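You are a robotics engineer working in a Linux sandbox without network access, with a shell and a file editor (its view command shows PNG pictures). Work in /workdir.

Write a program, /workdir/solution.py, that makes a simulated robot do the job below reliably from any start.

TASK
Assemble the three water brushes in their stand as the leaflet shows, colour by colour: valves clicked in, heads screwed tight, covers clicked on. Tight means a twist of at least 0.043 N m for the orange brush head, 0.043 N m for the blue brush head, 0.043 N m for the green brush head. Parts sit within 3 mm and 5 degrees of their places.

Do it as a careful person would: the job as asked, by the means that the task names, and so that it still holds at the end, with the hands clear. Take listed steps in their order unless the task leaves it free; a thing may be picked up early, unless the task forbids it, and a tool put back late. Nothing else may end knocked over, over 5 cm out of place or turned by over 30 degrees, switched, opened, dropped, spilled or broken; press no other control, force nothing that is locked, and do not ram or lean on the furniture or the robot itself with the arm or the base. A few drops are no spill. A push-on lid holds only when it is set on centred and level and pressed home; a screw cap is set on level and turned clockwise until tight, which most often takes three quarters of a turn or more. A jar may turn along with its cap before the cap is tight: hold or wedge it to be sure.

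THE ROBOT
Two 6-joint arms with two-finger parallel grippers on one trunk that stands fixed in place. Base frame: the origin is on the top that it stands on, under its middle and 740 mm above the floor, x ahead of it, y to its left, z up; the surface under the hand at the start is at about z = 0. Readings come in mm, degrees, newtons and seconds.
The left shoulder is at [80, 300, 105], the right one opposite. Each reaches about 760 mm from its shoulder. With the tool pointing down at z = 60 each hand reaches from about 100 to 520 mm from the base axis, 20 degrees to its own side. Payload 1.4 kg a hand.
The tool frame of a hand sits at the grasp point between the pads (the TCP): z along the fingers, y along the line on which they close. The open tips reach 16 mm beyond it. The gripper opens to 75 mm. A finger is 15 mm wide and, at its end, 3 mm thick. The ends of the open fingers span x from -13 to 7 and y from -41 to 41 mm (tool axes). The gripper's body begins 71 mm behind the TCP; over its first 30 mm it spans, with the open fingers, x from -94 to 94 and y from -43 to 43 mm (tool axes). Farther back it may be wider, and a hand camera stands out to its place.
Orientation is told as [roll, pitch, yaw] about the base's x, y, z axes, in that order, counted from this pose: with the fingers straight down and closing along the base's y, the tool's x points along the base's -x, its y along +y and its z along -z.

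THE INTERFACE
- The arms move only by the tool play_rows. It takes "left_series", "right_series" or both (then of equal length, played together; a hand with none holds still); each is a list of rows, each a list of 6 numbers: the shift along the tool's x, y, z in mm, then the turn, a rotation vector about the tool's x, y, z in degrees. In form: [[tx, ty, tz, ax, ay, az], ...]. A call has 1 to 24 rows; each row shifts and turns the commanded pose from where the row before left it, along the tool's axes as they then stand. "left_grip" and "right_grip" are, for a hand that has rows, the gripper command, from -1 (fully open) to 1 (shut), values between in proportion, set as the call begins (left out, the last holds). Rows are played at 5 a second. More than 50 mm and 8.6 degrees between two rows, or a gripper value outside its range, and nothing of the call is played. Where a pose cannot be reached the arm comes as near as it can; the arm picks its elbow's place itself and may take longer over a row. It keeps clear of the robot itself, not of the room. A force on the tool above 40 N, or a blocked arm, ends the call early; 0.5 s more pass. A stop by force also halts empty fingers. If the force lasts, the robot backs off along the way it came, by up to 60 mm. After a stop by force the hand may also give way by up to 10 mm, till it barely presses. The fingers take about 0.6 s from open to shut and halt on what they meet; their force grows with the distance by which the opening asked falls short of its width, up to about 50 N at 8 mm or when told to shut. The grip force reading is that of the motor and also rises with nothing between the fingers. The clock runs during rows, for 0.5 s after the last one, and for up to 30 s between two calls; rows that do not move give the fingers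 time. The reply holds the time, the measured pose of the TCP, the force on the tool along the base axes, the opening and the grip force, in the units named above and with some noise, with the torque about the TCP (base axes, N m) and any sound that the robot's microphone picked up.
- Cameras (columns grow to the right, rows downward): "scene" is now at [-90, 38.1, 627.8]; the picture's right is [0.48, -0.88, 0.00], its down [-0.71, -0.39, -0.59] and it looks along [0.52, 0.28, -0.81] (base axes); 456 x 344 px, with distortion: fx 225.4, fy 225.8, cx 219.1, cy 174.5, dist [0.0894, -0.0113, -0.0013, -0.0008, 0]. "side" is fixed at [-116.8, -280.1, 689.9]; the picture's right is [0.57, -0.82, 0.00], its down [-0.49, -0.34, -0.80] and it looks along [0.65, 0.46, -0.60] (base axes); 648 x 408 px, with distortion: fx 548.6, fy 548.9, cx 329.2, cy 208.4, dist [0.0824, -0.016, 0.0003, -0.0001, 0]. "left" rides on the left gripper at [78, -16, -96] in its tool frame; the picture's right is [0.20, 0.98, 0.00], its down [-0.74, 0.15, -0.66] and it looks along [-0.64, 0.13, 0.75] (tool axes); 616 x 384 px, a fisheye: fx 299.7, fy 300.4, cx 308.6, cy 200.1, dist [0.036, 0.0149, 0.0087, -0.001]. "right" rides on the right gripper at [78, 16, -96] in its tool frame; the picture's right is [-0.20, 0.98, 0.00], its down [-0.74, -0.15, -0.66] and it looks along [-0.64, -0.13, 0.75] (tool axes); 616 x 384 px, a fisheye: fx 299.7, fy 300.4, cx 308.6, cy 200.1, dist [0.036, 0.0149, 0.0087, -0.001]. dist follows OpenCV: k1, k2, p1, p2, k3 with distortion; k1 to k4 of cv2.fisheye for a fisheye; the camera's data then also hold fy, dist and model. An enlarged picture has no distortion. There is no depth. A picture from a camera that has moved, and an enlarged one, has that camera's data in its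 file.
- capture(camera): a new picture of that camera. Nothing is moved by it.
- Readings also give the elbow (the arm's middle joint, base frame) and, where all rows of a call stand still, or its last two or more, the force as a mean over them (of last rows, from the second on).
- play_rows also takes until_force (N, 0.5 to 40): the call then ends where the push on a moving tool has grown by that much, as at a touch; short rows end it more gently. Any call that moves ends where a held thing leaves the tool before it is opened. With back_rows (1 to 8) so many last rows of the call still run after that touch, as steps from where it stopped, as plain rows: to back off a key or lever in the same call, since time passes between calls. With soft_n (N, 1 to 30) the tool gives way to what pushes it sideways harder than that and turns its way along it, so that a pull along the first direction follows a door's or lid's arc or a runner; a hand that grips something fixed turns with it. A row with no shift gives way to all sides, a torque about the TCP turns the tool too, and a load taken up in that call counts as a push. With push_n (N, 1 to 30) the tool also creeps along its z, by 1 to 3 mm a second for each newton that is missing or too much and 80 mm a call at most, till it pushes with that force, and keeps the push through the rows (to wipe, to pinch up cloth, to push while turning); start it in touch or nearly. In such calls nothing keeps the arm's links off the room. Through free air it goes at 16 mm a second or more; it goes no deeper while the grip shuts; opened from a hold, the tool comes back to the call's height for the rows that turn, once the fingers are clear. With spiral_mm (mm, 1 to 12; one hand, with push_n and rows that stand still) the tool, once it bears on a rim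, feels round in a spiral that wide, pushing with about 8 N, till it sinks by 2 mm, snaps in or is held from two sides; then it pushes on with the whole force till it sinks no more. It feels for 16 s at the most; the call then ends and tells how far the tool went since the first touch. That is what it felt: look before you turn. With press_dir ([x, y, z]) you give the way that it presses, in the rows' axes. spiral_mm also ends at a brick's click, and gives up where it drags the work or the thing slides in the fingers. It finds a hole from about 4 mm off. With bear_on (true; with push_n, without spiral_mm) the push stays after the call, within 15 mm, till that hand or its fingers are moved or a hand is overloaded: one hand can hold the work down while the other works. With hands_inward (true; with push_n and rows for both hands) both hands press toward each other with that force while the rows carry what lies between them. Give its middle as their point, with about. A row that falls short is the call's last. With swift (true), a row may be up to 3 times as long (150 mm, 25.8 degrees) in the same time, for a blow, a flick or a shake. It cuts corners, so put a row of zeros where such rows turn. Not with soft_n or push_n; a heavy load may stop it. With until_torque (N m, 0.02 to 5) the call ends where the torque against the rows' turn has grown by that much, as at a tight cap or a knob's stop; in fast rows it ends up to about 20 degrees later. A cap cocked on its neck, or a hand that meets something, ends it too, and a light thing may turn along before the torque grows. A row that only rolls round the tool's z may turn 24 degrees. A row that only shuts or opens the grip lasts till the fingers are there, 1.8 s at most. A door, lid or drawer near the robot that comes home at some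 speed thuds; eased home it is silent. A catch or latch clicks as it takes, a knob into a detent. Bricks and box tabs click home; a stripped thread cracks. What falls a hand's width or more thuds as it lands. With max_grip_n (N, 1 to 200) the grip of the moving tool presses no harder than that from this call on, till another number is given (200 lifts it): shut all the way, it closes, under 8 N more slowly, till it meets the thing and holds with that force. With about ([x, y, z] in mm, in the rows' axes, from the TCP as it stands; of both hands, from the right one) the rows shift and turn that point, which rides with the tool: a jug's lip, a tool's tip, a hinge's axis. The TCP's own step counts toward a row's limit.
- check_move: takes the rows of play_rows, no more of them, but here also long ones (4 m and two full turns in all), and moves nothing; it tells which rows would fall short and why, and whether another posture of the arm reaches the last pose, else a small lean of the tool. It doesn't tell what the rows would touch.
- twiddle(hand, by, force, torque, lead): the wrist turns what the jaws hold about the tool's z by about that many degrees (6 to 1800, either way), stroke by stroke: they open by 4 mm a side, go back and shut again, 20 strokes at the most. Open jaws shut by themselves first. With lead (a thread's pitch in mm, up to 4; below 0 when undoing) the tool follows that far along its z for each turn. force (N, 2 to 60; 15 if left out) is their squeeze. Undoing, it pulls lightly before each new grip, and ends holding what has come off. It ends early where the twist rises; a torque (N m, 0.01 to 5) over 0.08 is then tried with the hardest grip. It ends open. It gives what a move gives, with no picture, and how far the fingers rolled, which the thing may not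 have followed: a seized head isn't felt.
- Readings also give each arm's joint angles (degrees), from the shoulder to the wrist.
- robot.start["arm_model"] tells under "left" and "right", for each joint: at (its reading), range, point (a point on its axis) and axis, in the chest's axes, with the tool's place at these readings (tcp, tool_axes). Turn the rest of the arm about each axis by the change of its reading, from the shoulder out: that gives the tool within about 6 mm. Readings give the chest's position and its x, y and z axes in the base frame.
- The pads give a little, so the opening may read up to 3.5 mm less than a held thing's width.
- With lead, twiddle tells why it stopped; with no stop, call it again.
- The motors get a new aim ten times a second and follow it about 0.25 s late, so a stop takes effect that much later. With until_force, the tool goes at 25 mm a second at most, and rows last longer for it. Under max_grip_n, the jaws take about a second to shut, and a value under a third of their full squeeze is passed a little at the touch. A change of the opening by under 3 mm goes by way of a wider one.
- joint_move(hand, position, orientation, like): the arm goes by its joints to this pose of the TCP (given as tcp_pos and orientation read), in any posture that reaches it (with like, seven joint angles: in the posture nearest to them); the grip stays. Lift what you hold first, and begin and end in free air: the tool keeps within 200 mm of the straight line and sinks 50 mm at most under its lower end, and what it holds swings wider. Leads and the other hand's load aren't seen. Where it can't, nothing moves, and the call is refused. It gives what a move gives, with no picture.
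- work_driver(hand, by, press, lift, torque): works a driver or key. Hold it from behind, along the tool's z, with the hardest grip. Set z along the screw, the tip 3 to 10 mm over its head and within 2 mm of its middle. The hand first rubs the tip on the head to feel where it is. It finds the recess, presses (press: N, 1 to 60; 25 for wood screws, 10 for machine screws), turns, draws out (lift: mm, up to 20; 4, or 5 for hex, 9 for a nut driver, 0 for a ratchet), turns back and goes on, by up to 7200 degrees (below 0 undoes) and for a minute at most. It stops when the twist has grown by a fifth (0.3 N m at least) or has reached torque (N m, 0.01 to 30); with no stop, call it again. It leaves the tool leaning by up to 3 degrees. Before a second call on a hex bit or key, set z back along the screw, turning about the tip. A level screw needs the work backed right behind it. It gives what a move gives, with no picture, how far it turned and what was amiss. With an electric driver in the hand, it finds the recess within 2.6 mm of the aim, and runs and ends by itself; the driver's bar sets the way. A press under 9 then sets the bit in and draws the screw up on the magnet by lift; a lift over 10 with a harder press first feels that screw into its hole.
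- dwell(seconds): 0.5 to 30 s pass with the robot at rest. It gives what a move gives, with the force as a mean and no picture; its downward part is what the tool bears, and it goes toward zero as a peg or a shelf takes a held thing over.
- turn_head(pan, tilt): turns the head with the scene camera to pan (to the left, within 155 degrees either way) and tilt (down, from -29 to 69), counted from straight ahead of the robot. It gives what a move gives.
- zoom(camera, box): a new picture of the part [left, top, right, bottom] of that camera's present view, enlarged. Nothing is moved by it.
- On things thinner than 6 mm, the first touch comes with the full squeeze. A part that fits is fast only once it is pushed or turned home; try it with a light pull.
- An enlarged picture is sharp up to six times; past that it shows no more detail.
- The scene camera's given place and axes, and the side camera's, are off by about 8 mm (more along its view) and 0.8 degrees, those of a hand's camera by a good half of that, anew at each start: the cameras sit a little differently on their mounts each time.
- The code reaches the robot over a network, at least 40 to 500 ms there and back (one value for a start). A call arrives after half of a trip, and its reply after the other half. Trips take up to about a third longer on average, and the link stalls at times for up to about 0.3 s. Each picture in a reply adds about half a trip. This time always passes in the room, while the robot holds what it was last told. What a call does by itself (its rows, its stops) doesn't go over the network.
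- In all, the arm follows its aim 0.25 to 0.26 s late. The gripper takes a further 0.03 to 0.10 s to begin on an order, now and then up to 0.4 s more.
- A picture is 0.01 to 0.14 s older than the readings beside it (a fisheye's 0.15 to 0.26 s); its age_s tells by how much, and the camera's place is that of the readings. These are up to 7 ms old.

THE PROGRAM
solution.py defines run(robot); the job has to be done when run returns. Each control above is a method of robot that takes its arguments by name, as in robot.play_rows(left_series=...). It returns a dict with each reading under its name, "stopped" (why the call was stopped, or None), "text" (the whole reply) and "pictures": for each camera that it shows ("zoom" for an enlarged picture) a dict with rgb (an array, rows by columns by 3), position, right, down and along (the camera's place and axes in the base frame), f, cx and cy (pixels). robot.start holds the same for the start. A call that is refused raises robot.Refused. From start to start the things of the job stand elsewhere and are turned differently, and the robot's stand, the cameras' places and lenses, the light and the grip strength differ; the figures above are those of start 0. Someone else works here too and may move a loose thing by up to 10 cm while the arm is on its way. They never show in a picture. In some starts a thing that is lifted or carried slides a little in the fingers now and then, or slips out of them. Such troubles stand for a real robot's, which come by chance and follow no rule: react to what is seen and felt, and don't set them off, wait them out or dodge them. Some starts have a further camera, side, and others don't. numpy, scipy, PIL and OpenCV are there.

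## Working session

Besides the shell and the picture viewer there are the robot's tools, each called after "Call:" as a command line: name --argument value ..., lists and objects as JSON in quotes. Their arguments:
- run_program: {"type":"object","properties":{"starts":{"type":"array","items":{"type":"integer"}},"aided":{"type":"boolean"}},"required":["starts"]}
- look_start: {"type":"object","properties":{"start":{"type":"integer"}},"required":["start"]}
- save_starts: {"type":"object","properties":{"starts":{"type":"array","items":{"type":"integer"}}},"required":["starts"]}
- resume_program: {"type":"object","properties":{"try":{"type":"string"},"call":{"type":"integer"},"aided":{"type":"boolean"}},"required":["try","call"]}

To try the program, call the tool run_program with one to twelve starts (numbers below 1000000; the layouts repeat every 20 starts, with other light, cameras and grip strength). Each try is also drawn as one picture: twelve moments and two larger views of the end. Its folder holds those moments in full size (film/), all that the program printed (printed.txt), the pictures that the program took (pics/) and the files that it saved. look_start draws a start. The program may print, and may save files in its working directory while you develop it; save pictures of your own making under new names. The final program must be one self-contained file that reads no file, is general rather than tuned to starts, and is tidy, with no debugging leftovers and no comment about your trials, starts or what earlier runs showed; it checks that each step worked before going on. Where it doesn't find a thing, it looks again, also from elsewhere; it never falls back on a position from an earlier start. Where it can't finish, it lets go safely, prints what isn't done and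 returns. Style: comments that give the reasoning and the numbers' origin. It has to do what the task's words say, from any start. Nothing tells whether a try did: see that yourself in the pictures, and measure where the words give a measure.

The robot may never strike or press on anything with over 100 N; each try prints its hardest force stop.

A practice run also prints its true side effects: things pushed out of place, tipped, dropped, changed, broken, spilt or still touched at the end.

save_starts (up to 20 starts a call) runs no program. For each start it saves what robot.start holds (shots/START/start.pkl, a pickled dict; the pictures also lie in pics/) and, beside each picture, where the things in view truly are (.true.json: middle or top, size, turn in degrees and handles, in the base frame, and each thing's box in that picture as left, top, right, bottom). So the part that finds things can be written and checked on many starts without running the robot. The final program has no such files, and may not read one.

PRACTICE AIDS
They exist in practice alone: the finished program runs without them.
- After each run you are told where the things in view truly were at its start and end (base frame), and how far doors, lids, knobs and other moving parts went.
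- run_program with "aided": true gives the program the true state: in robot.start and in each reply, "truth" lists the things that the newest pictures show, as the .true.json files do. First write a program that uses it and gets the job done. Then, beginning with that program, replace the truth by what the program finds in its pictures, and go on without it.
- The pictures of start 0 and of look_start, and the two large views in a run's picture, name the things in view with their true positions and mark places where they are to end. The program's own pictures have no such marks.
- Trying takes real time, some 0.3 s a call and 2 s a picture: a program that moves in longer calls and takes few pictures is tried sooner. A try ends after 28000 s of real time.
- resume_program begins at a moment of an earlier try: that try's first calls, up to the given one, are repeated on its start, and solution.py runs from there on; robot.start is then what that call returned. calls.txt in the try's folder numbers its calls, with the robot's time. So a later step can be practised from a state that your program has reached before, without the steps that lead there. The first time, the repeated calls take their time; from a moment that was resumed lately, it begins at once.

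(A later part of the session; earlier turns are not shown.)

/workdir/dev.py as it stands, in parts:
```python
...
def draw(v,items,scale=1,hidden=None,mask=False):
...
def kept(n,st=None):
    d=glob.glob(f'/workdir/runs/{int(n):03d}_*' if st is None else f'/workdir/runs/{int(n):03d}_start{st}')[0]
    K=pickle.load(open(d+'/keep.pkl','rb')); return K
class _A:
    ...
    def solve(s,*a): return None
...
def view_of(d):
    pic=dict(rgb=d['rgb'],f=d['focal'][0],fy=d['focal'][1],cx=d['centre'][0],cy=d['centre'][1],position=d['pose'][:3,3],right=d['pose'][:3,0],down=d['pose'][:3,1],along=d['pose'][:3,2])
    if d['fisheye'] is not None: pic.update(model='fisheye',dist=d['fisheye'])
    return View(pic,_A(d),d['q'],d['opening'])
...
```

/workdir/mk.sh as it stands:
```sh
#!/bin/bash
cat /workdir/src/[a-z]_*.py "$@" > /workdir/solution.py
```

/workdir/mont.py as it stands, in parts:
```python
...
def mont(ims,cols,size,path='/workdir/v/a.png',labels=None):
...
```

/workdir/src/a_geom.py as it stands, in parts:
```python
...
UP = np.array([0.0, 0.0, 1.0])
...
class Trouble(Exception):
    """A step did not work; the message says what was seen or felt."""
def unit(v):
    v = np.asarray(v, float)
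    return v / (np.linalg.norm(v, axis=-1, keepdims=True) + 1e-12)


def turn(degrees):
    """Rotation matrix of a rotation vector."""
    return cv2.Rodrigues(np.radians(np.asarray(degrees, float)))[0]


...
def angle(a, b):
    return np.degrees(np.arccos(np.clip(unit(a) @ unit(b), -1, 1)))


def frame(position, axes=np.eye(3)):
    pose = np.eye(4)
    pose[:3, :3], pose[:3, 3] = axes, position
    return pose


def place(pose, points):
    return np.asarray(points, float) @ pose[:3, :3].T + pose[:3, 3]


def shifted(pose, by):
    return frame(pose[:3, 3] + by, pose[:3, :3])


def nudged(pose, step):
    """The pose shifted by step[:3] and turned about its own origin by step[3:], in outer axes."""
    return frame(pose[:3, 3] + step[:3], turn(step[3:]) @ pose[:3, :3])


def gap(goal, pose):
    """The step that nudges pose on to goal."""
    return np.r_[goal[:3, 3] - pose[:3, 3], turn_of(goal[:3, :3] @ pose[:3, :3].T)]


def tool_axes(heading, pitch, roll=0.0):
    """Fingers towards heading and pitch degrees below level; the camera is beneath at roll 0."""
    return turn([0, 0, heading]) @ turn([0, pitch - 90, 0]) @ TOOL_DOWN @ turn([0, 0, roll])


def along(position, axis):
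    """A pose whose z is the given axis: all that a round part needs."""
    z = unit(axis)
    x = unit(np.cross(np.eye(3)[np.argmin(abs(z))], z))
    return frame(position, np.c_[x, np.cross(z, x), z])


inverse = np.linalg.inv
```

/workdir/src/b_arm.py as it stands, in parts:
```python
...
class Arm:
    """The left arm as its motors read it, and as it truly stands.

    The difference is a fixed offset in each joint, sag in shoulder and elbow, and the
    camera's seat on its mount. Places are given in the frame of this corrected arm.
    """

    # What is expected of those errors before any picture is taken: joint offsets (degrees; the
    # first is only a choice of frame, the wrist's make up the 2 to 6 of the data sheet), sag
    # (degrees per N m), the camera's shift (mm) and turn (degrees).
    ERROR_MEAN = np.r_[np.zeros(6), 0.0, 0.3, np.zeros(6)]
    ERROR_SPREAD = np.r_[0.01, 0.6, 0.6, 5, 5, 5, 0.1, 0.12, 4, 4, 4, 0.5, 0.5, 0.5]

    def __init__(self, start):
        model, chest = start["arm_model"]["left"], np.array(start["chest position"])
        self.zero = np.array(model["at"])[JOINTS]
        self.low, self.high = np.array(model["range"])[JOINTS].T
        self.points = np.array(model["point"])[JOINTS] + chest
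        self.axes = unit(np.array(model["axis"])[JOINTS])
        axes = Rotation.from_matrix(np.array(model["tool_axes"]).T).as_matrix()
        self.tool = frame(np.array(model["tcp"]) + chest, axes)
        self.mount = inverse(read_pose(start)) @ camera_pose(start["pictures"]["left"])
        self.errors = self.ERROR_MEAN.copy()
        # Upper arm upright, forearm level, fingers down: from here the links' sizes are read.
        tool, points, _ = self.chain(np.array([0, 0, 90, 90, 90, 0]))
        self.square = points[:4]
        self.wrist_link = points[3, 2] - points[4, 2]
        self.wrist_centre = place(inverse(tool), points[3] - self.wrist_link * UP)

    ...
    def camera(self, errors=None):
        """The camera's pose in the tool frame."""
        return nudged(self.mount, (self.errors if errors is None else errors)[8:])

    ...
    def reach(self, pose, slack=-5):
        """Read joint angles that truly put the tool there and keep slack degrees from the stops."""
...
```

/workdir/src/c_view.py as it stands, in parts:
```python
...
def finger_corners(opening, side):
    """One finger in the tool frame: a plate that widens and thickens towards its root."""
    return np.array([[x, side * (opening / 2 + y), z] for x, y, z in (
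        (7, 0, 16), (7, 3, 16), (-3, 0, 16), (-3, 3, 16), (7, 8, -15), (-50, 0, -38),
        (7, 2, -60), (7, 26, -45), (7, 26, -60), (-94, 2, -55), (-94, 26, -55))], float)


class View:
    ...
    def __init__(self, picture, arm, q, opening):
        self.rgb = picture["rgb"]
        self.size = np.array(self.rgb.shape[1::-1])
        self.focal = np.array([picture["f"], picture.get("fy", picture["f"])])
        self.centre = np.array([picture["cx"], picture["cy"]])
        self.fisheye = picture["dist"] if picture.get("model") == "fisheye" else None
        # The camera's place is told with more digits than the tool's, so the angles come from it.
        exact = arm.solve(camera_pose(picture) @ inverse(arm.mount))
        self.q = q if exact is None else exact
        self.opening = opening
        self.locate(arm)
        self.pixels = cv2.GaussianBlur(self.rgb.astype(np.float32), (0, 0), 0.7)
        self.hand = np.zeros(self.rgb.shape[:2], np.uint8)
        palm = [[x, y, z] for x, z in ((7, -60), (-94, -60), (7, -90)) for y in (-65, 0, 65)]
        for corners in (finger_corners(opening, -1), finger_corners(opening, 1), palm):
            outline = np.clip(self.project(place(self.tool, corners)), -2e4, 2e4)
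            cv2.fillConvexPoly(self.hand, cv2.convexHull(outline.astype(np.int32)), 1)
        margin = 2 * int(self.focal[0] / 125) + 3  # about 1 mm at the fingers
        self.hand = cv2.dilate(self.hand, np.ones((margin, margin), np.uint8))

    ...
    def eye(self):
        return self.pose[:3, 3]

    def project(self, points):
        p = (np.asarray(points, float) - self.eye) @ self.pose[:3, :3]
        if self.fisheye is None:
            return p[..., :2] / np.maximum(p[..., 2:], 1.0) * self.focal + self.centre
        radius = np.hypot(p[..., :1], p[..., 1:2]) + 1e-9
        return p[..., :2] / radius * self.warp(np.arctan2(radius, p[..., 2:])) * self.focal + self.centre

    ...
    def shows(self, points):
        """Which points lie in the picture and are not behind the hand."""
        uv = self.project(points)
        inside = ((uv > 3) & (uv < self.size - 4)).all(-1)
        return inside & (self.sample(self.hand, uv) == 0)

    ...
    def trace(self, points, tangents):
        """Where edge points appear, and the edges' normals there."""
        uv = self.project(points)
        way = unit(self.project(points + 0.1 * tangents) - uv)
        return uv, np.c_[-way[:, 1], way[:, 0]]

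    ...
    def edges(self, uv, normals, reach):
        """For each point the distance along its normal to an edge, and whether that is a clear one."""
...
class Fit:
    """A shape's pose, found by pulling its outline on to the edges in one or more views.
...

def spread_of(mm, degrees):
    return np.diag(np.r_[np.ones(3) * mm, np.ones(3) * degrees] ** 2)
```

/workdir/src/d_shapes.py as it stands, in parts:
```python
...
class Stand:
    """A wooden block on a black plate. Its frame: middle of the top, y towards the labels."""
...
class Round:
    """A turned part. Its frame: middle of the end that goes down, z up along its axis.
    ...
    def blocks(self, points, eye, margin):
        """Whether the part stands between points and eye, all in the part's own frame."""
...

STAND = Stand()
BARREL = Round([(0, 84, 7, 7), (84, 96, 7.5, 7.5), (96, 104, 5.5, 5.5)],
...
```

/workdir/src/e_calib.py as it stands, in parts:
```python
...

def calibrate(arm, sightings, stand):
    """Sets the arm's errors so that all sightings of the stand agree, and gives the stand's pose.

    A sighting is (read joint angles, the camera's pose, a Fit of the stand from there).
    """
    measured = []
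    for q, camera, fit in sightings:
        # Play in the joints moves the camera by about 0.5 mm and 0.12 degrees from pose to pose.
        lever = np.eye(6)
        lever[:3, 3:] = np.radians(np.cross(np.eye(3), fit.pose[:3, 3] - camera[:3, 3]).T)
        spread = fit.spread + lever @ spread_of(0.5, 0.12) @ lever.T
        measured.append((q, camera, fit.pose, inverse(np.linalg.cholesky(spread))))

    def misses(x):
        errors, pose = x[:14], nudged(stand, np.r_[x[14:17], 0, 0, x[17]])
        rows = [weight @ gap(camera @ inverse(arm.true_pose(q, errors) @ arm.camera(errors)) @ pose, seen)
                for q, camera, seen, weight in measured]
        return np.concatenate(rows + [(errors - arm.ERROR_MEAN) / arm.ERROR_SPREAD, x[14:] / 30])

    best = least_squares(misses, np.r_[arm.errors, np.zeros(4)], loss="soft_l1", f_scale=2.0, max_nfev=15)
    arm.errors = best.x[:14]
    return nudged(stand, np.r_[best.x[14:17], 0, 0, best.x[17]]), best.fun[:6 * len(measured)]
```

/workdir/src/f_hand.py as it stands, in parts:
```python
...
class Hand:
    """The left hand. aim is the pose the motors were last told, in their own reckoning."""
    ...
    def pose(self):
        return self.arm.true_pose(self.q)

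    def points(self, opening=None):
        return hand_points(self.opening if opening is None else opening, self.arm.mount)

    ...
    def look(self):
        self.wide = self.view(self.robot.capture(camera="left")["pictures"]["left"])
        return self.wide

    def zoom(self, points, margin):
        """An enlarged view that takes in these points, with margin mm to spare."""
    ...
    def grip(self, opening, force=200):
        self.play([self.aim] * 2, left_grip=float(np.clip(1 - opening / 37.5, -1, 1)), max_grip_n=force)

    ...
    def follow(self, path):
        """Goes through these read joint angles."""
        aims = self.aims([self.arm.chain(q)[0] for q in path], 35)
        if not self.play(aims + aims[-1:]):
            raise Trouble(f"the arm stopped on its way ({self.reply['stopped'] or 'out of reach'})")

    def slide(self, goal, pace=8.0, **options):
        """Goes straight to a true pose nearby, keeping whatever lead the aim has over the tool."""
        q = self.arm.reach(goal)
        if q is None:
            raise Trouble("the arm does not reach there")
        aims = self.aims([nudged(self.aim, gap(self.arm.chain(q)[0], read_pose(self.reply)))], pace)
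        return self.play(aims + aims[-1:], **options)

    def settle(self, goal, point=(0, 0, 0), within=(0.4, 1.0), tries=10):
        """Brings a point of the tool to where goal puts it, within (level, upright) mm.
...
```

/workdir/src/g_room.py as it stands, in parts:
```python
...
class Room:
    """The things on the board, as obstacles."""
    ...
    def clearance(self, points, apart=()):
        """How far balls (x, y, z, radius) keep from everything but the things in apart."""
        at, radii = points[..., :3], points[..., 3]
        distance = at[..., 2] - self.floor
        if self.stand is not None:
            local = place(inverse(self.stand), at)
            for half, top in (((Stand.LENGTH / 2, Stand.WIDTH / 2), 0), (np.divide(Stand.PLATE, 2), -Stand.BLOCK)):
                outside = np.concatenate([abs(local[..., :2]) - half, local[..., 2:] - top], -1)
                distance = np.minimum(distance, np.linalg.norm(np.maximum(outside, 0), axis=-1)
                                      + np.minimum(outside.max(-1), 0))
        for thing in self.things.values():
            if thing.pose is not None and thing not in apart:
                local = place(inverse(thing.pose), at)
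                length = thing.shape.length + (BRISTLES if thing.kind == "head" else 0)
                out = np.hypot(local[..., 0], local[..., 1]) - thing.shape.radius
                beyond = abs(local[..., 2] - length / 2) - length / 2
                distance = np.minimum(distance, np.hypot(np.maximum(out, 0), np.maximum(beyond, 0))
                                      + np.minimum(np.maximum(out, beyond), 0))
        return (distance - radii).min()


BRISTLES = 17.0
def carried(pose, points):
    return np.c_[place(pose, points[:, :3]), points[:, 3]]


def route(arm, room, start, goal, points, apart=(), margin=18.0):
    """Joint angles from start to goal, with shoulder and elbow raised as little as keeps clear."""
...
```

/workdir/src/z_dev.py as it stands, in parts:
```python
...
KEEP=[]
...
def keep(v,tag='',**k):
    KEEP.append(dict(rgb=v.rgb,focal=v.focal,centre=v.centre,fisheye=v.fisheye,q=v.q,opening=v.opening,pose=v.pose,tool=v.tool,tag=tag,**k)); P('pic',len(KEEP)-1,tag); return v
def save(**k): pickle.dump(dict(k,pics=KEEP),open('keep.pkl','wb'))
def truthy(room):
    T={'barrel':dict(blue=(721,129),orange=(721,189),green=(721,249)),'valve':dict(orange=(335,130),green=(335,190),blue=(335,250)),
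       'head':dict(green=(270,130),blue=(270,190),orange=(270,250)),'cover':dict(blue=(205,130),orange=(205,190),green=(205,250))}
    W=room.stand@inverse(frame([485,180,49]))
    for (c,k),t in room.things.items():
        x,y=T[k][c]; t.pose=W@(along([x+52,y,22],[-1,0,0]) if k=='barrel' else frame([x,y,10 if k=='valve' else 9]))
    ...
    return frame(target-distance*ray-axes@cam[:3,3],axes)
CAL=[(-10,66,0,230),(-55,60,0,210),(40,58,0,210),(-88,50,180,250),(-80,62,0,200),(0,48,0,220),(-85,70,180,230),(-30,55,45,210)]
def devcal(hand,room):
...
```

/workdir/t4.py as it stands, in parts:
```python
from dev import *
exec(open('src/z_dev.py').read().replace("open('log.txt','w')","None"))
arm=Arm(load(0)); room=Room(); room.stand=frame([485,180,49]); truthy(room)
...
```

View /workdir/v/a.png

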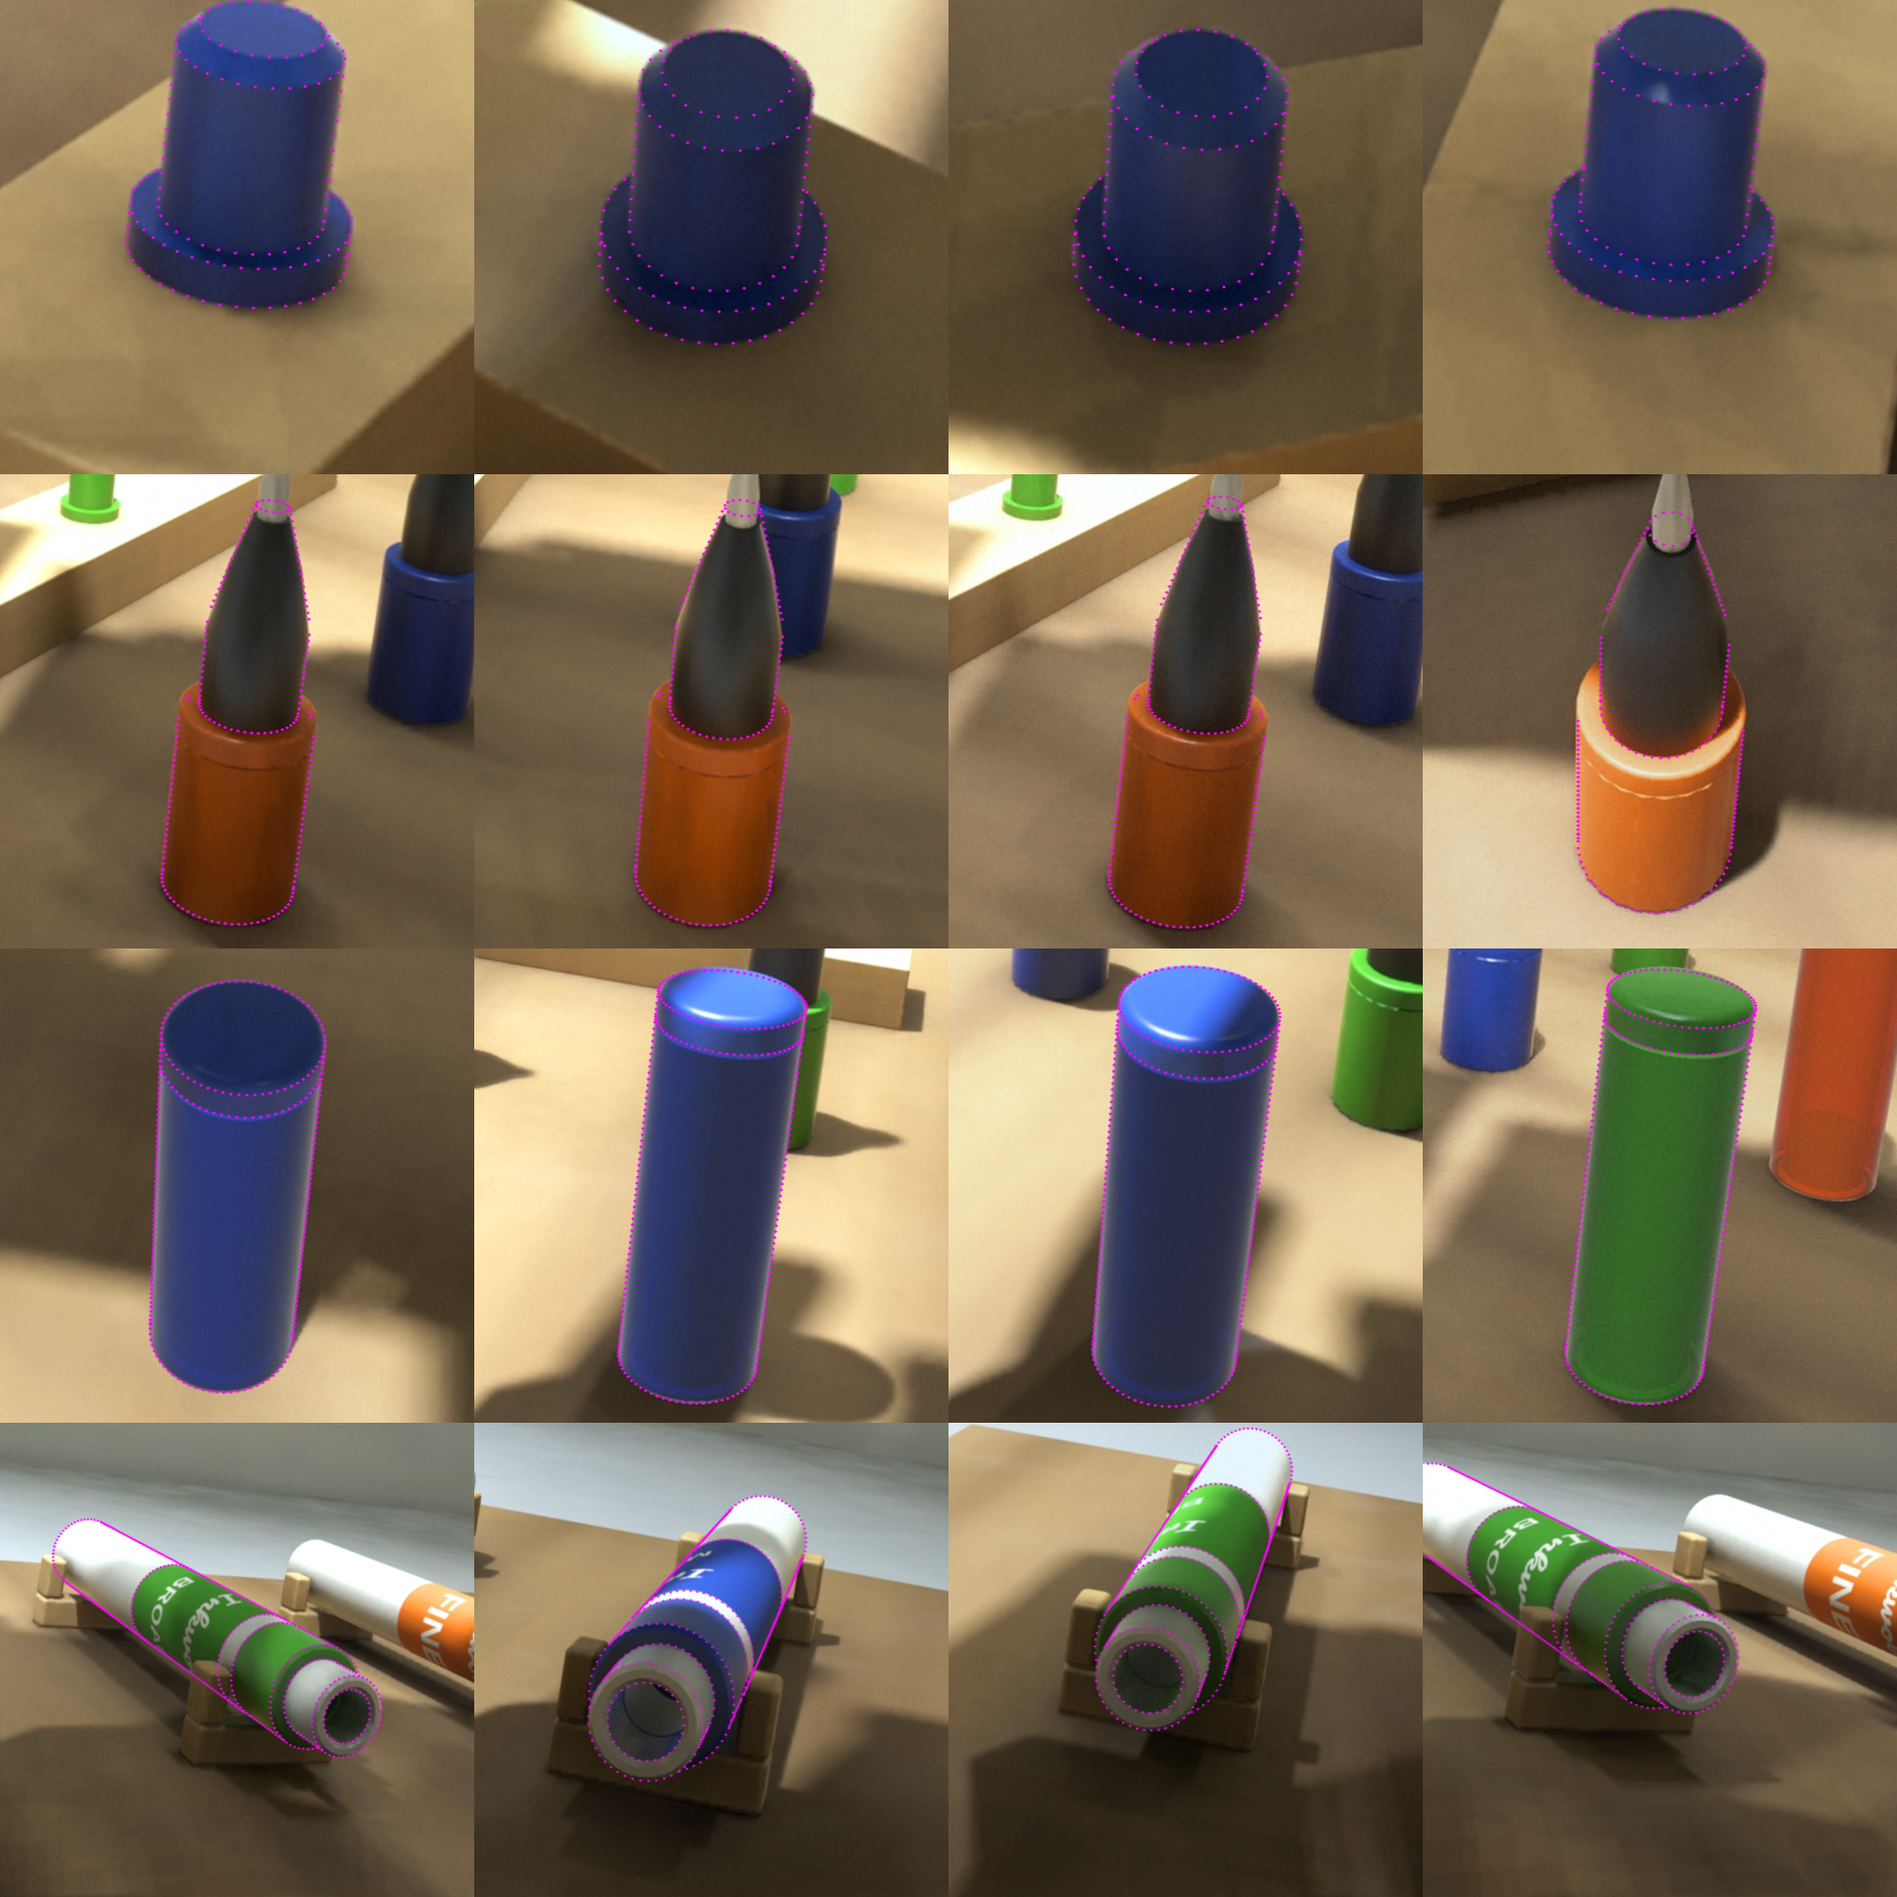

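```bash
cd /workdir; cat > t5.py <<'E'
from dev import *
class Fingers:
    def __init__(s,g,y1,y2,z2,y3,x4,z4,x5,y5,yc):
        segs=[((7,y1,14),(7,y2,z2),20),((7,y2,z2),(7,y3,-28),10),((6.5,yc,16),(x4,yc,z4),8),((x4,yc,z4),(x5,y5,-10),14)]
        P=[];T=[];I=[]
        for side in(-1,1):
            for k,(a,b,n) in enumerate(segs):
                a,b=[np.array([p[0],side*(g/2+p[1]),p[2]]) for p in (a,b)]
                for t in np.linspace(.12,.88,n): P.append(a+t*(b-a)); T.append(unit(b-a)); I.append(k<2 or side*-16<g/2-4)
        s.P,s.T,s.I=map(np.array,(P,T,I))
    def outline(s,pose,eye): return place(pose,s.P),s.T@pose[:3,:3].T,s.I
d=dict(y1=3.2,y2=8,z2=-15,y3=16,x4=-3,z4=16,x5=-25.6,y5=.5,yc=0); d0=dict(d); names=list(d)
sets=[[view_of(x) for x in K['pics'] if 'tips' in x['tag']] for K in (kept(13,1),kept(12,9))]
for S in sets:
    for v in S: v.hand[:]=0; v.pose=inverse(v.tool)@v.pose; v.tool=np.eye(4)
poses=[np.eye(4),np.eye(4)]; spread=spread_of(1.5,.3)
for it,win in enumerate((30,20,15,10,6,4,3,3,3)):
    H=0;g=0;keep=[]
    for k,S in enumerate(sets):
        Js=[];es=[];cs=[]
        for v in S:
            sh=Fingers(v.opening,**d); P,T,ok=sh.outline(poses[k],v.eye); ok=ok&v.shows(P); u,n=v.trace(P[ok],T[ok]); e,cl=v.edges(u,n,win)
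            J=[((v.project(sh.outline(nudged(poses[k],1e-3*x),v.eye)[0][ok])-u)*n).sum(1)/1e-3 for x in np.eye(6)]
            J+=[((v.project(Fingers(v.opening,**dict(d,**{nm:d[nm]+1e-3})).outline(poses[k],v.eye)[0][ok])-u)*n).sum(1)/1e-3 for nm in names]
            Js.append(np.array(J).T);es.append(e);cs.append(cl)
        J,e,cl=np.vstack(Js),np.concatenate(es),np.concatenate(cs); w=cl/(1+(e/(win/2))**2)/max(1,win/3)**2
        A=J.T@(w[:,None]*J); b=J.T@(w*e); Si=np.linalg.inv(spread); A[:6,:6]+=Si; b[:6]-=Si@gap(poses[k],np.eye(4))
        Kk=A[6:,:6]@np.linalg.inv(A[:6,:6]); H=H+A[6:,6:]-Kk@A[:6,6:]; g=g+b[6:]-Kk@b[:6]; keep.append((A,b,np.median(abs(e))))
    pr=np.array([1,1,2,2,1,1,3,1,.2])**-2.; st=np.linalg.solve(H+np.diag(pr),g-pr*np.array([d[n]-d0[n] for n in names]))
    d={n:d[n]+x for n,x in zip(names,st)}
    for k,(A,b,m) in enumerate(keep): poses[k]=nudged(poses[k],np.linalg.solve(A[:6,:6],b[:6]-A[:6,6:]@st))
    print([round(k[2],2) for k in keep],{k:round(float(x),2) for k,x in d.items()},gap(poses[0],np.eye(4)),gap(poses[1],np.eye(4)))
print([v.opening for S in sets for v in S])
mont([draw(v,[(Fingers(v.opening,**d),p)]) for S,p in zip(sets,poses) for v in S],4,(480,480))
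E
python3 t5.py
```

```text
[np.float64(3.63), np.float64(7.38)] {'y1': 3.4, 'y2': 8.5, 'z2': -14.0, 'y3': 16.03, 'x4': -3.52, 'z4': 16.54, 'x5': -27.07, 'y5': 0.02, 'yc': -0.05} [-0.99  0.47  0.73  0.11 -0.06 -0.2 ] [-0.36  0.01  1.65  0.14  0.04 -0.07]
[np.float64(0.94), np.float64(0.71)] {'y1': 3.38, 'y2': 8.12, 'z2': -12.3, 'y3': 15.19, 'x4': -3.76, 'z4': 16.51, 'x5': -27.13, 'y5': 0.06, 'yc': -0.0} [-0.97  0.46  0.75  0.16 -0.02 -0.26] [-0.49  0.03  2.36  0.07 -0.03 -0.09]
[np.float64(0.67), np.float64(0.49)] {'y1': 3.36, 'y2': 7.88, 'z2': -11.36, 'y3': 14.99, 'x4': -3.9, 'z4': 16.41, 'x5': -27.21, 'y5': 0.1, 'yc': 0.03} [-0.95  0.45  0.86  0.16 -0.01 -0.3 ] [-0.5   0.03  2.61  0.04 -0.11 -0.1 ]
[np.float64(0.47), np.float64(0.34)] {'y1': 3.35, 'y2': 7.82, 'z2': -11.32, 'y3': 14.86, 'x4': -4.04, 'z4': 16.18, 'x5': -27.14, 'y5': 0.12, 'yc': 0.04} [-0.95  0.44  1.03  0.15 -0.07 -0.33] [-0.52  0.04  2.84  0.02 -0.19 -0.1 ]
[np.float64(0.44), np.float64(0.33)] {'y1': 3.35, 'y2': 7.79, 'z2': -11.37, 'y3': 14.76, 'x4': -4.17, 'z4': 16.11, 'x5': -27.13, 'y5': 0.13, 'yc': 0.06} [-0.95  0.44  1.14  0.13 -0.17 -0.35] [-0.53  0.04  2.96  0.01 -0.31 -0.12]
[np.float64(0.45), np.float64(0.29)] {'y1': 3.35, 'y2': 7.78, 'z2': -11.38, 'y3': 14.72, 'x4': -4.24, 'z4': 16.08, 'x5': -27.13, 'y5': 0.13, 'yc': 0.07} [-0.96  0.44  1.19  0.12 -0.23 -0.36] [-0.54  0.04  3.03  0.   -0.35 -0.12]
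[np.float64(0.45), np.float64(0.29)] {'y1': 3.35, 'y2': 7.76, 'z2': -11.36, 'y3': 14.68, 'x4': -4.25, 'z4': 16.07, 'x5': -27.17, 'y5': 0.14, 'yc': 0.08} [-0.96  0.44  1.22  0.1  -0.27 -0.37] [-0.54  0.04  3.06 -0.   -0.39 -0.13]
[np.float64(0.44), np.float64(0.24)] {'y1': 3.35, 'y2': 7.75, 'z2': -11.34, 'y3': 14.68, 'x4': -4.25, 'z4': 16.06, 'x5': -27.17, 'y5': 0.14, 'yc': 0.08} [-0.96  0.44  1.23  0.1  -0.28 -0.37] [-0.55  0.04  3.08 -0.   -0.4  -0.13]
[np.float64(0.45), np.float64(0.24)] {'y1': 3.35, 'y2': 7.75, 'z2': -11.34, 'y3': 14.67, 'x4': -4.25, 'z4': 16.05, 'x5': -27.18, 'y5': 0.14, 'yc': 0.08} [-0.96  0.44  1.22  0.1  -0.29 -0.38] [-0.55  0.04  3.07 -0.   -0.41 -0.13]
[75.1, 75.1, 19.6, 7.0, 75.0, 75.0, 19.9, 7.9]
```

View /workdir/v/a.png

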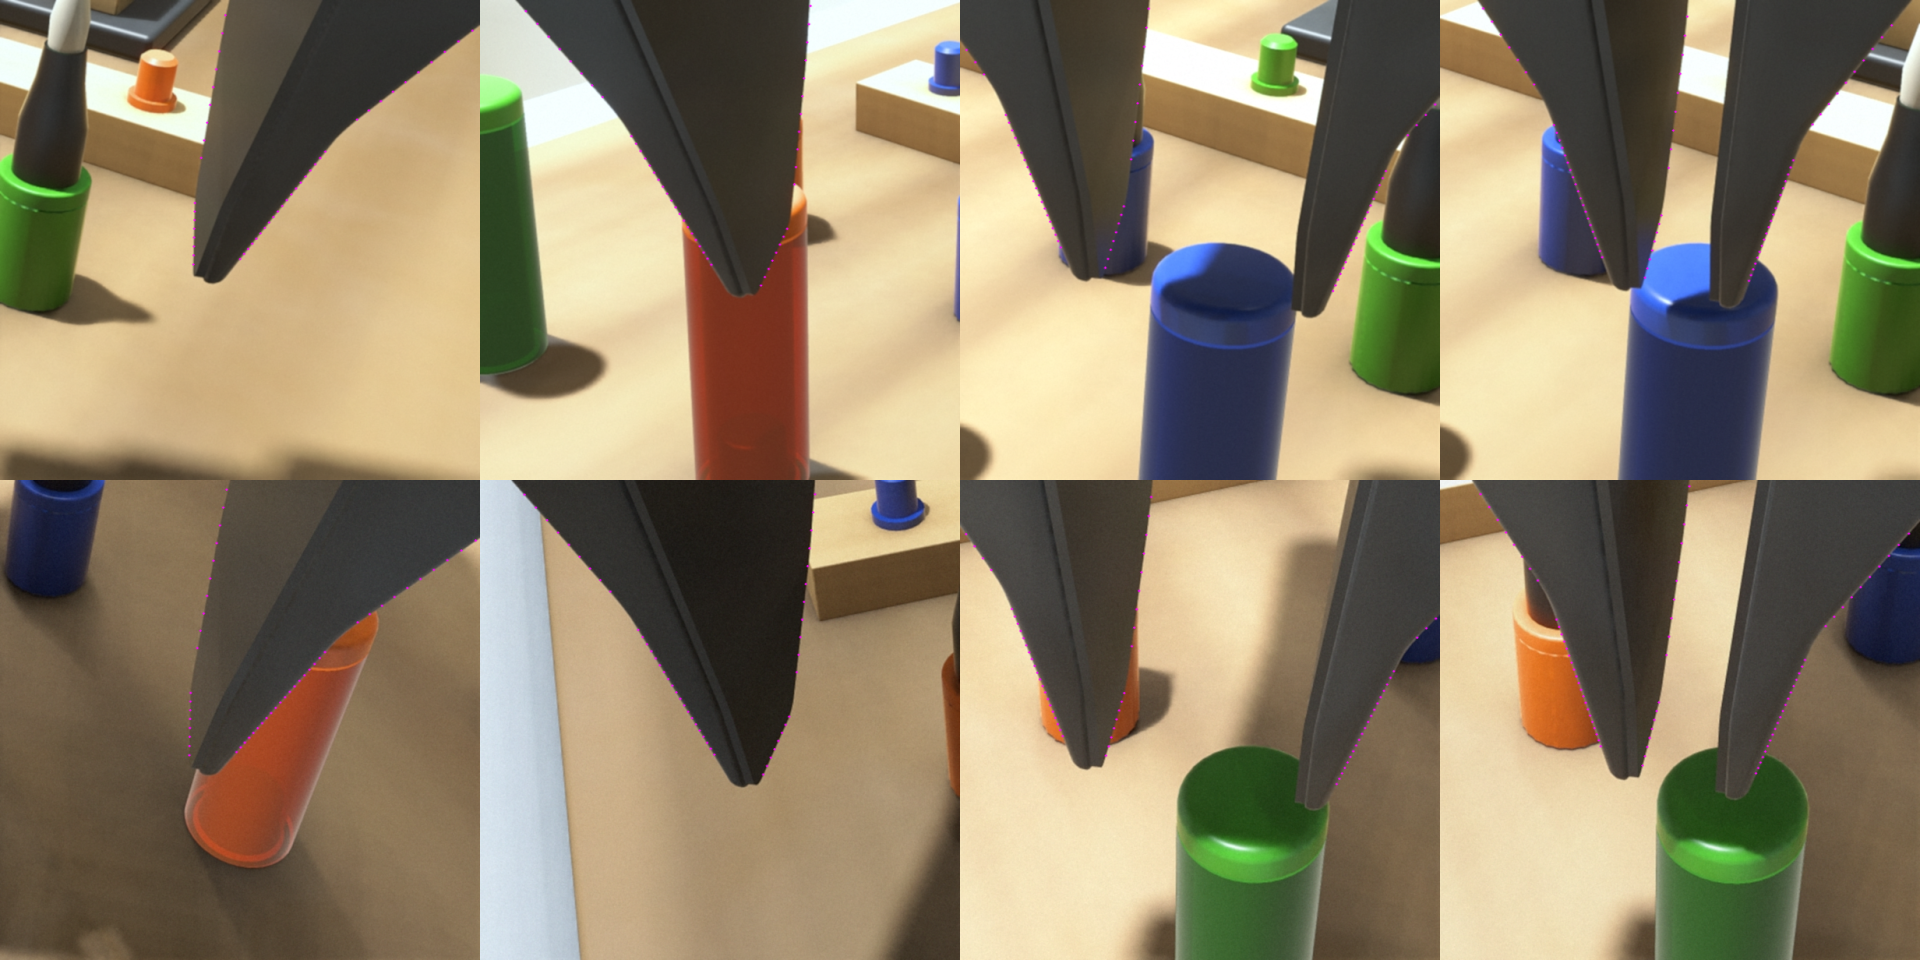

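```bash
cd /workdir; python3 - <<'E'
s=open('src/c_view.py').read()
s=s.replace('''        (7, 0, 16), (7, 3, 16), (-3, 0, 16), (-3, 3, 16), (7, 8, -15), (-50, 0, -38),
        (7, 2, -60), (7, 26, -45), (7, 26, -60), (-94, 2, -55), (-94, 26, -55))], float)''','''        (7, 0, 16), (7, 3, 16), (-4.3, 0, 16), (-4.3, 3, 16), (7, 7.8, -11.3), (-52, 0, -38),
        (7, 0, -60), (7, 23, -45), (7, 26, -60), (-94, 0, -55), (-94, 26, -55))], float)''')
s=s.replace('''        for corners in (finger_corners(opening, -1), finger_corners(opening, 1), palm):
''','''        fingers = [finger_corners(opening, side) for side in (-1, 1)]
        for corners in [palm] + [f[:7] for f in fingers] + [f[4:] for f in fingers]:
''')
s=s.replace('''def spread_of(mm, degrees):
    return np.diag(np.r_[np.ones(3) * mm, np.ones(3) * degrees] ** 2)
''','''def spread_of(mm, degrees, axes=np.eye(3), lever=np.zeros(3)):
    """Covariance of a pose that may shift along axes and turn about a point lever from its origin."""
    effect = np.kron(np.eye(2), axes)
    effect[:3, 3:] = np.radians(np.cross(lever, axes.T).T)
    return effect @ np.diag(np.r_[np.ones(3) * mm, np.ones(3) * degrees] ** 2) @ effect.T
''')
open('src/c_view.py','w').write(s)
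s=open('src/d_shapes.py').read()
s=s[:s.index('STAND = Stand()')]+'''class Fingers:
    """The outline of the wide open fingertips, in the tool frame."""

    def __init__(self, opening):
        outer = [(7, 3.35, 14), (7, 7.75, -11.3), (7, 14.7, -28)]
        inner = [(6.5, 0.1, 16), (-4.25, 0.1, 16), (-27.2, 0.1, -10)]
        rows = []
        for side, line in itertools.product((-1, 1), (outer, inner)):
            line = (np.array(line) + [0, opening / 2, 0]) * [1, side, 1]
            for a, b in zip(line, line[1:]):
                rows += [np.r_[a + s * (b - a), unit(b - a)] for s in np.linspace(0.12, 0.88, 16)]
        self.points, self.tangents = np.split(np.array(rows), 2, axis=1)

    def outline(self, pose, eye):
        return place(pose, self.points), self.tangents @ pose[:3, :3].T, np.ones(len(self.points), bool)


STAND = Stand()
BARREL = Round([(0, 96, 7.5, 7.5), (96, 104, 5.6, 5.6)],
               [(0.3, 7.5), (46, 7.5), (80, 7.5), (84, 7.5), (95.6, 7.5), (96, 5.6), (103.6, 5.6)], [(104, 3.75)])
VALVE = Round([(0, 12.4, 3.5, 3.5), (12.4, 14.4, 5.3, 5.3), (14.4, 23, 4, 4), (23, 24, 4, 3)],
              [(0, 3.5), (12.4, 5.3), (14.4, 5.3), (14.4, 4), (23, 4), (24, 3)])
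HEAD = Round([(0, 22.4, 8, 8), (22.4, 23.4, 8, 7.2), (23.4, 34.5, 5.9, 5.9), (34.5, 47, 5.9, 2.3)],
             [(0, 8), (23.4, 5.9)])
COVER = Round([(0, 47.2, 8.45, 8.45)], [(0, 8.45), (44, 8.45), (47.2, 8.45)])


'''
open('src/d_shapes.py','w').write(s)
s=open('src/e_calib.py').read()
s=s.replace('''        lever = np.eye(6)
        lever[:3, 3:] = np.radians(np.cross(np.eye(3), fit.pose[:3, 3] - camera[:3, 3]).T)
        spread = fit.spread + lever @ spread_of(0.5, 0.12) @ lever.T
''','''        spread = fit.spread + spread_of(0.5, 0.12, lever=camera[:3, 3] - fit.pose[:3, 3])
''')
s=s.replace("(errors - arm.ERROR_MEAN) / arm.ERROR_SPREAD","trust @ (errors - arm.expected)").replace('''    def misses(x):''','''    trust = inverse(np.linalg.cholesky(arm.doubt))

    def misses(x):''')
s=s.replace('''def calibrate(arm''','''def seat_camera(hand):
    """Finds how the camera sits on the hand, from where it sees the open fingertips."""
    arm, tool = hand.arm, hand.pose
    views = [hand.zoom(place(tool, [[7, side * hand.opening / 2, 0]]), 25) for side in (-1, 1)]
    for view in views:
        view.hand[:] = 0
    lever = views[0].eye - tool[:3, 3]
    fit = Fit(views, Fingers(hand.opening), views[0].tool, spread_of(4, 0.5, lever=lever), 6)
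    if fit.support < 0.6:
        return False
    arm.errors[8:] = arm.expected[8:] = gap(inverse(fit.pose) @ views[0].pose, arm.mount)
    effect = np.kron(np.eye(2), tool[:3, :3].T)
    effect[:3, 3:] = tool[:3, :3].T @ np.radians(np.cross(np.eye(3), lever).T)
    arm.doubt[8:, 8:] = effect @ (fit.spread + spread_of(0.3, 0.2)) @ effect.T
    return True


def calibrate(arm''')
open('src/e_calib.py','w').write(s)
s=open('src/b_arm.py').read()
a=s.index('    # What is expected'); b=s.index('    def __init__')
s=s[:a]+s[b:]
s=s.replace('''        self.errors = self.ERROR_MEAN.copy()
''','''        # The errors before any picture is taken: six joint offsets (degrees; the first is only a
        # choice of frame, the wrist's make up most of the 2 to 6 that the data sheet admits), sag
        # of shoulder and elbow (degrees per N m), the camera's shift (mm) and turn (degrees).
        self.expected = np.r_[np.zeros(6), 0.0, 0.22, np.zeros(6)]
        self.doubt = np.diag(np.r_[0.01, 0.6, 0.6, 5, 5, 5, 0.1, 0.12, 4, 4, 4, 0.5, 0.5, 0.5] ** 2)
        self.errors = self.expected.copy()
''')
open('src/b_arm.py','w').write(s)
s=open('src/g_room.py').read()
s=s.replace('''

BRISTLES''','''
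    def hiding(self, apart=(), also=()):
        """A test of which points the things, and the (shape, pose) pairs in also, hide from an eye."""
        blockers = [(t.shape, t.pose) for t in self.things.values() if t.pose is not None and t not in apart]

        def hidden(points, eye):
            blocked = np.zeros(len(points), bool)
            for shape, pose in blockers + list(also):
                back = inverse(pose)
                blocked |= shape.blocks(place(back, points), place(back, eye), 0.8)
            return blocked
        return hidden


BRISTLES''')
open('src/g_room.py','w').write(s)
s=open('src/z_dev.py').read()
s=s.replace("truthy(room)\n    for i,","truthy(room); P('seat',seat_camera(hand),arm.errors)\n    for i,")
s=s.replace("CAL=[(-10,66,0,230),(-55,60,0,210),(40,58,0,210),(-88,50,180,250),(-80,62,0,200),(0,48,0,220),(-85,70,180,230),(-30,55,45,210)]","CAL=[(-10,66,0,230),(-55,60,0,210),(40,58,0,210),(-80,45,180,240),(-75,58,0,200),(0,45,0,220),(-30,55,45,210),(-5,50,-50,210)]")
s+='''
def state(hand,room,**k): return repr(dict(errors=hand.arm.errors.round(4).tolist(),mount=hand.arm.mount.round(6).tolist(),stand=room.stand.round(6).tolist(),things={key:t.pose.round(6).tolist() for key,t in room.things.items() if t.pose is not None},**k))
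def other(hand,cam,Q,half,tag=''):
    c=hand.robot.start['pictures'].get(cam) or hand.robot.capture(camera=cam)['pictures'][cam]
    X=(np.array(Q)-c['position'])@np.c_[c['right'],c['down'],c['along']]; x=X[:2]/X[2]; u=x*(1+c['dist'][0]*(x@x))*c['f']+[c['cx'],c['cy']]
    z=hand.robot.zoom(camera=cam,box=[int(u[0]-half),int(u[1]-half),int(u[0]+half),int(u[1]+half)])['pictures']['zoom']
    KEEP.append(dict(rgb=z['rgb'],tag=tag,plain=True)); P('pic',len(KEEP)-1,cam,tag)
'''
open('src/z_dev.py','w').write(s)
E
cat > e1.py <<'E'
CORNER=np.array([7.,0,16])
def travel(hand,room,pose,extra=None,apart=()):
    q=hand.arm.reach(pose,1)
    if q is None: raise Trouble('unreachable')
    pts=hand.points() if extra is None else np.vstack([hand.points(),extra])
    hand.follow(route(hand.arm,room,hand.q,q,pts,apart))
def barrel_grasp(t,yaw,pitch):
    ax=-t.pose[:3,2]; R=tool_axes(np.degrees(np.arctan2(ax[1],ax[0]))+yaw,pitch)
    return frame(place(t.pose,[0,0,91.5])-5.5*UP-R@CORNER,R)
def see_lying(hand,room,t,reach=6):
    v=hand.zoom(place(t.pose,[[0,0,104],[0,0,0]]),14)
    f=Fit([v],BARREL,t.pose,spread_of([3,3,1.5],[.4,.4,2],lever=t.pose[:3,2]*90),reach,room.hiding([t]))
    keep(v,f'lying {f.support:.2f}',items=[('BARREL',f.pose)]); P('lying',f.support,gap(f.pose,t.pose),place(f.pose,[0,0,91.5])); t.pose=f.pose
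def pick_barrel(hand,room,t):
    arm=hand.arm; best=None
    for yaw in sorted(range(-30,31,2),key=abs):
        for pitch in range(50,33,-1):
            G=barrel_grasp(t,yaw,pitch); H=shifted(G,[-8,0,25]); qs=[arm.reach(x,3) for x in (G,H)]
            if all(q is not None and q[2]>27 for q in qs):
                c=room.clearance(carried(G,hand.points(30)),[t])
                if c>3: best=(yaw,pitch,c)
                break
        if best: break
    P('plan',best); yaw,pitch,_=best
    hand.grip(28)
    travel(hand,room,shifted(barrel_grasp(t,yaw,pitch),[-8,0,25])); see_lying(hand,room,t)
    hand.settle(shifted(barrel_grasp(t,yaw,pitch),[0,0,10]),CORNER,(.8,1.5)); see_lying(hand,room,t,3)
    hand.settle(barrel_grasp(t,yaw,pitch),CORNER,(.6,.8)); see_lying(hand,room,t,3)
    hand.grip(0,10 if yaw else 200); keep(hand.zoom(place(t.pose,[[0,0,104],[0,0,0]]),14),'shut')
    hold=inverse(hand.pose)@t.pose
    hand.slide(shifted(hand.pose,[-3,0,18]),4); hand.grip(0); hand.slide(shifted(hand.pose,[-15,0,15]))
    R=tool_axes(0,pitch); hold=along(CORNER+R.T@[91.5,0,5.5],R.T@[-1,0,0]); return hold
def see_held(hand,room,t,hold,v=None,reach=3):
    T=hand.pose; pose=T@hold
    v=v or hand.zoom(place(pose,[[0,0,0],[0,0,t.shape.length]]),14); T=v.tool; pose=T@hold
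    f=Fit([v],t.shape,pose,spread_of([1.5,.4,1.5],[1,4,1],T[:3,:3],place(T,CORNER)-pose[:3,3]),reach)
    new=inverse(T)@f.pose; P('held',f.support,f.seen,gap(new,hold),np.sqrt(np.diag(f.spread))); return new,v,f
def run(robot):
    hand=Hand(robot); room=Room(); arm=hand.arm
    try:
        devcal(hand,room); P(state(hand,room))
        t=room.things['blue','barrel']; k=1
        hold=pick_barrel(hand,room,t); t.pose=None
        hold,v,f=see_held(hand,room,t,hold); keep(v,'held',items=[('BARREL',f.pose)])
        def over(h,heading=-80):
            R=tool_axes(heading,45,180); a=R@hold[:3,2]; w=np.cross(a,UP); R=turn(unit(w)*angle(a,UP))@R
            return frame(place(room.stand,Stand.HOLES[k])+h*UP-R@hold[:3,3],R)
        extra=np.c_[place(hold,[[0,0,z] for z in range(6,100,10)]),np.full(10,8)]
        travel(hand,room,over(22),extra); keep(hand.look(),'wide')
        for h in (8,3,3,3,3,3):
            hole=place(room.stand,Stand.HOLES[k])
            v=hand.zoom(np.array([hole+[-60,0,0],hole+[60,0,0]]),10)
            hold,v,f=see_held(hand,room,t,hold,v)
            g=Fit([v],STAND,room.stand,spread_of([1.5,1.5,1],.25),4,room.hiding(also=[(BARREL,f.pose)])); room.stand=g.pose
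            keep(v,f'over {f.support:.2f} {g.support:.2f}',items=[('BARREL',f.pose),('STAND',g.pose)])
            miss=f.pose[:3,3]-place(g.pose,Stand.HOLES[k]); P('miss',miss,angle(f.pose[:3,2],g.pose[:3,2]))
            if np.hypot(*miss[:2])<.35 and miss[2]<4.5: break
            hand.settle(over(h),hold[:3,3],(.25,1))
        other(hand,'side',[485,180,70],50,'over')
        for i in range(8):
            hand.slide(shifted(hand.pose,[0,0,-3 if i<3 else -6]),2); P('bottom',place(inverse(room.stand),place(hand.pose,hold[:3,3])))
            if i in(2,7): other(hand,'side',[485,180,70],50,'down'); keep(hand.zoom(place(hand.pose@hold,[[0,0,0],[0,0,104]]),14),'down')
        P(state(hand,room,hold=hold.tolist()))
    finally: save()
E
./mk.sh e1.py
```

```text
(no output)
```

Call:
run_program --starts '[0]'

```text
start 0: the program crashed; ended at 111 s after 52 calls; force stops 0; side effects: none; picture: runs/014_start0/film.png
truly, at the start (base frame, mm): orange brush barrel middle [721.0, 189.0, 22.0], turned 90.0 degrees; blue brush barrel middle [721.0, 129.0, 22.0], turned 90.0 degrees; green brush barrel middle [721.0, 249.0, 22.0], turned 90.0 degrees; orange brush valve middle [335.0, 130.0, 22.0], turned 180.0 degrees; orange brush head middle [270.0, 250.0, 39.0], turned 180.0 degrees; orange bristle cover middle [205.0, 190.0, 33.0], turned 180.0 degrees; blue brush valve middle [335.0, 250.0, 22.0], turned 180.0 degrees; blue brush head middle [270.0, 190.0, 40.0], turned 180.0 degrees; blue bristle cover middle [205.0, 130.0, 33.0], turned 180.0 degrees; green brush valve middle [335.0, 190.0, 22.0], turned 180.0 degrees; green brush head middle [270.0, 130.0, 42.0], turned 180.0 degrees; green bristle cover middle [205.0, 250.0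, 33.0], turned 180.0 degrees; water brush stand middle [485.0, 180.0, 29.0], turned 180.0 degrees; brush project board middle [485.0, 160.0, 12.0], turned 180.0 degrees; water brush leaflet middle [538.0, -149.0, 133.0], turned 178.0 degrees
truly, at the end (base frame, mm): orange brush barrel middle [721.0, 189.0, 22.0], turned 90.0 degrees; blue brush barrel middle [522.0, 72.0, 17.0], turned -27.0 degrees; green brush barrel middle [721.0, 249.0, 22.0], turned 90.0 degrees; orange brush valve middle [335.0, 130.0, 22.0], turned -180.0 degrees; orange brush head middle [270.0, 250.0, 39.0], turned 180.0 degrees; orange bristle cover middle [205.0, 190.0, 33.0], turned 180.0 degrees; blue brush valve middle [335.0, 250.0, 22.0], turned -180.0 degrees; blue brush head middle [270.0, 190.0, 40.0], turned 180.0 degrees; blue bristle cover middle [205.0, 130.0, 33.0], turned -180.0 degrees; green brush valve middle [335.0, 190.0, 22.0], turned 180.0 degrees; green brush head middle [270.0, 130.0, 42.0], turned -180.0 degrees; green bristle cover middle [205.0, 250.0, 33.0], turned -180.0 degrees; water brush stand middle [485.0, 180.0, 29.0], turned 180.0 degrees; brush project board middle [485.0, 160.0, 12.0], turned 180.0 degrees; water brush leaflet middle [538.0, -149.0, 133.0], turned 178.0 degrees
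Traceback (most recent call last):
  File "solution.py", line 815, in run
    travel(hand,room,over(22),extra); keep(hand.look(),'wide')
    ~~~~~~^^^^^^^^^^^^^^^^^^^^^^^^^^
  File "solution.py", line 772, in travel
    hand.follow(route(hand.arm,room,hand.q,q,pts,apart))
    ~~~~~~~~~~~^^^^^^^^^^^^^^^^^^^^^^^^^^^^^^^^^^^^^^^^^
  File "solution.py", line 609, in follow
    raise Trouble(f"the arm stopped on its way ({self.reply['stopped'] or 'out of reach'})")
<run_path>.Trouble: the arm stopped on its way (stopped in row 9 (left hand): the held thing left the tool; the commanded pose is now the measured one)
```

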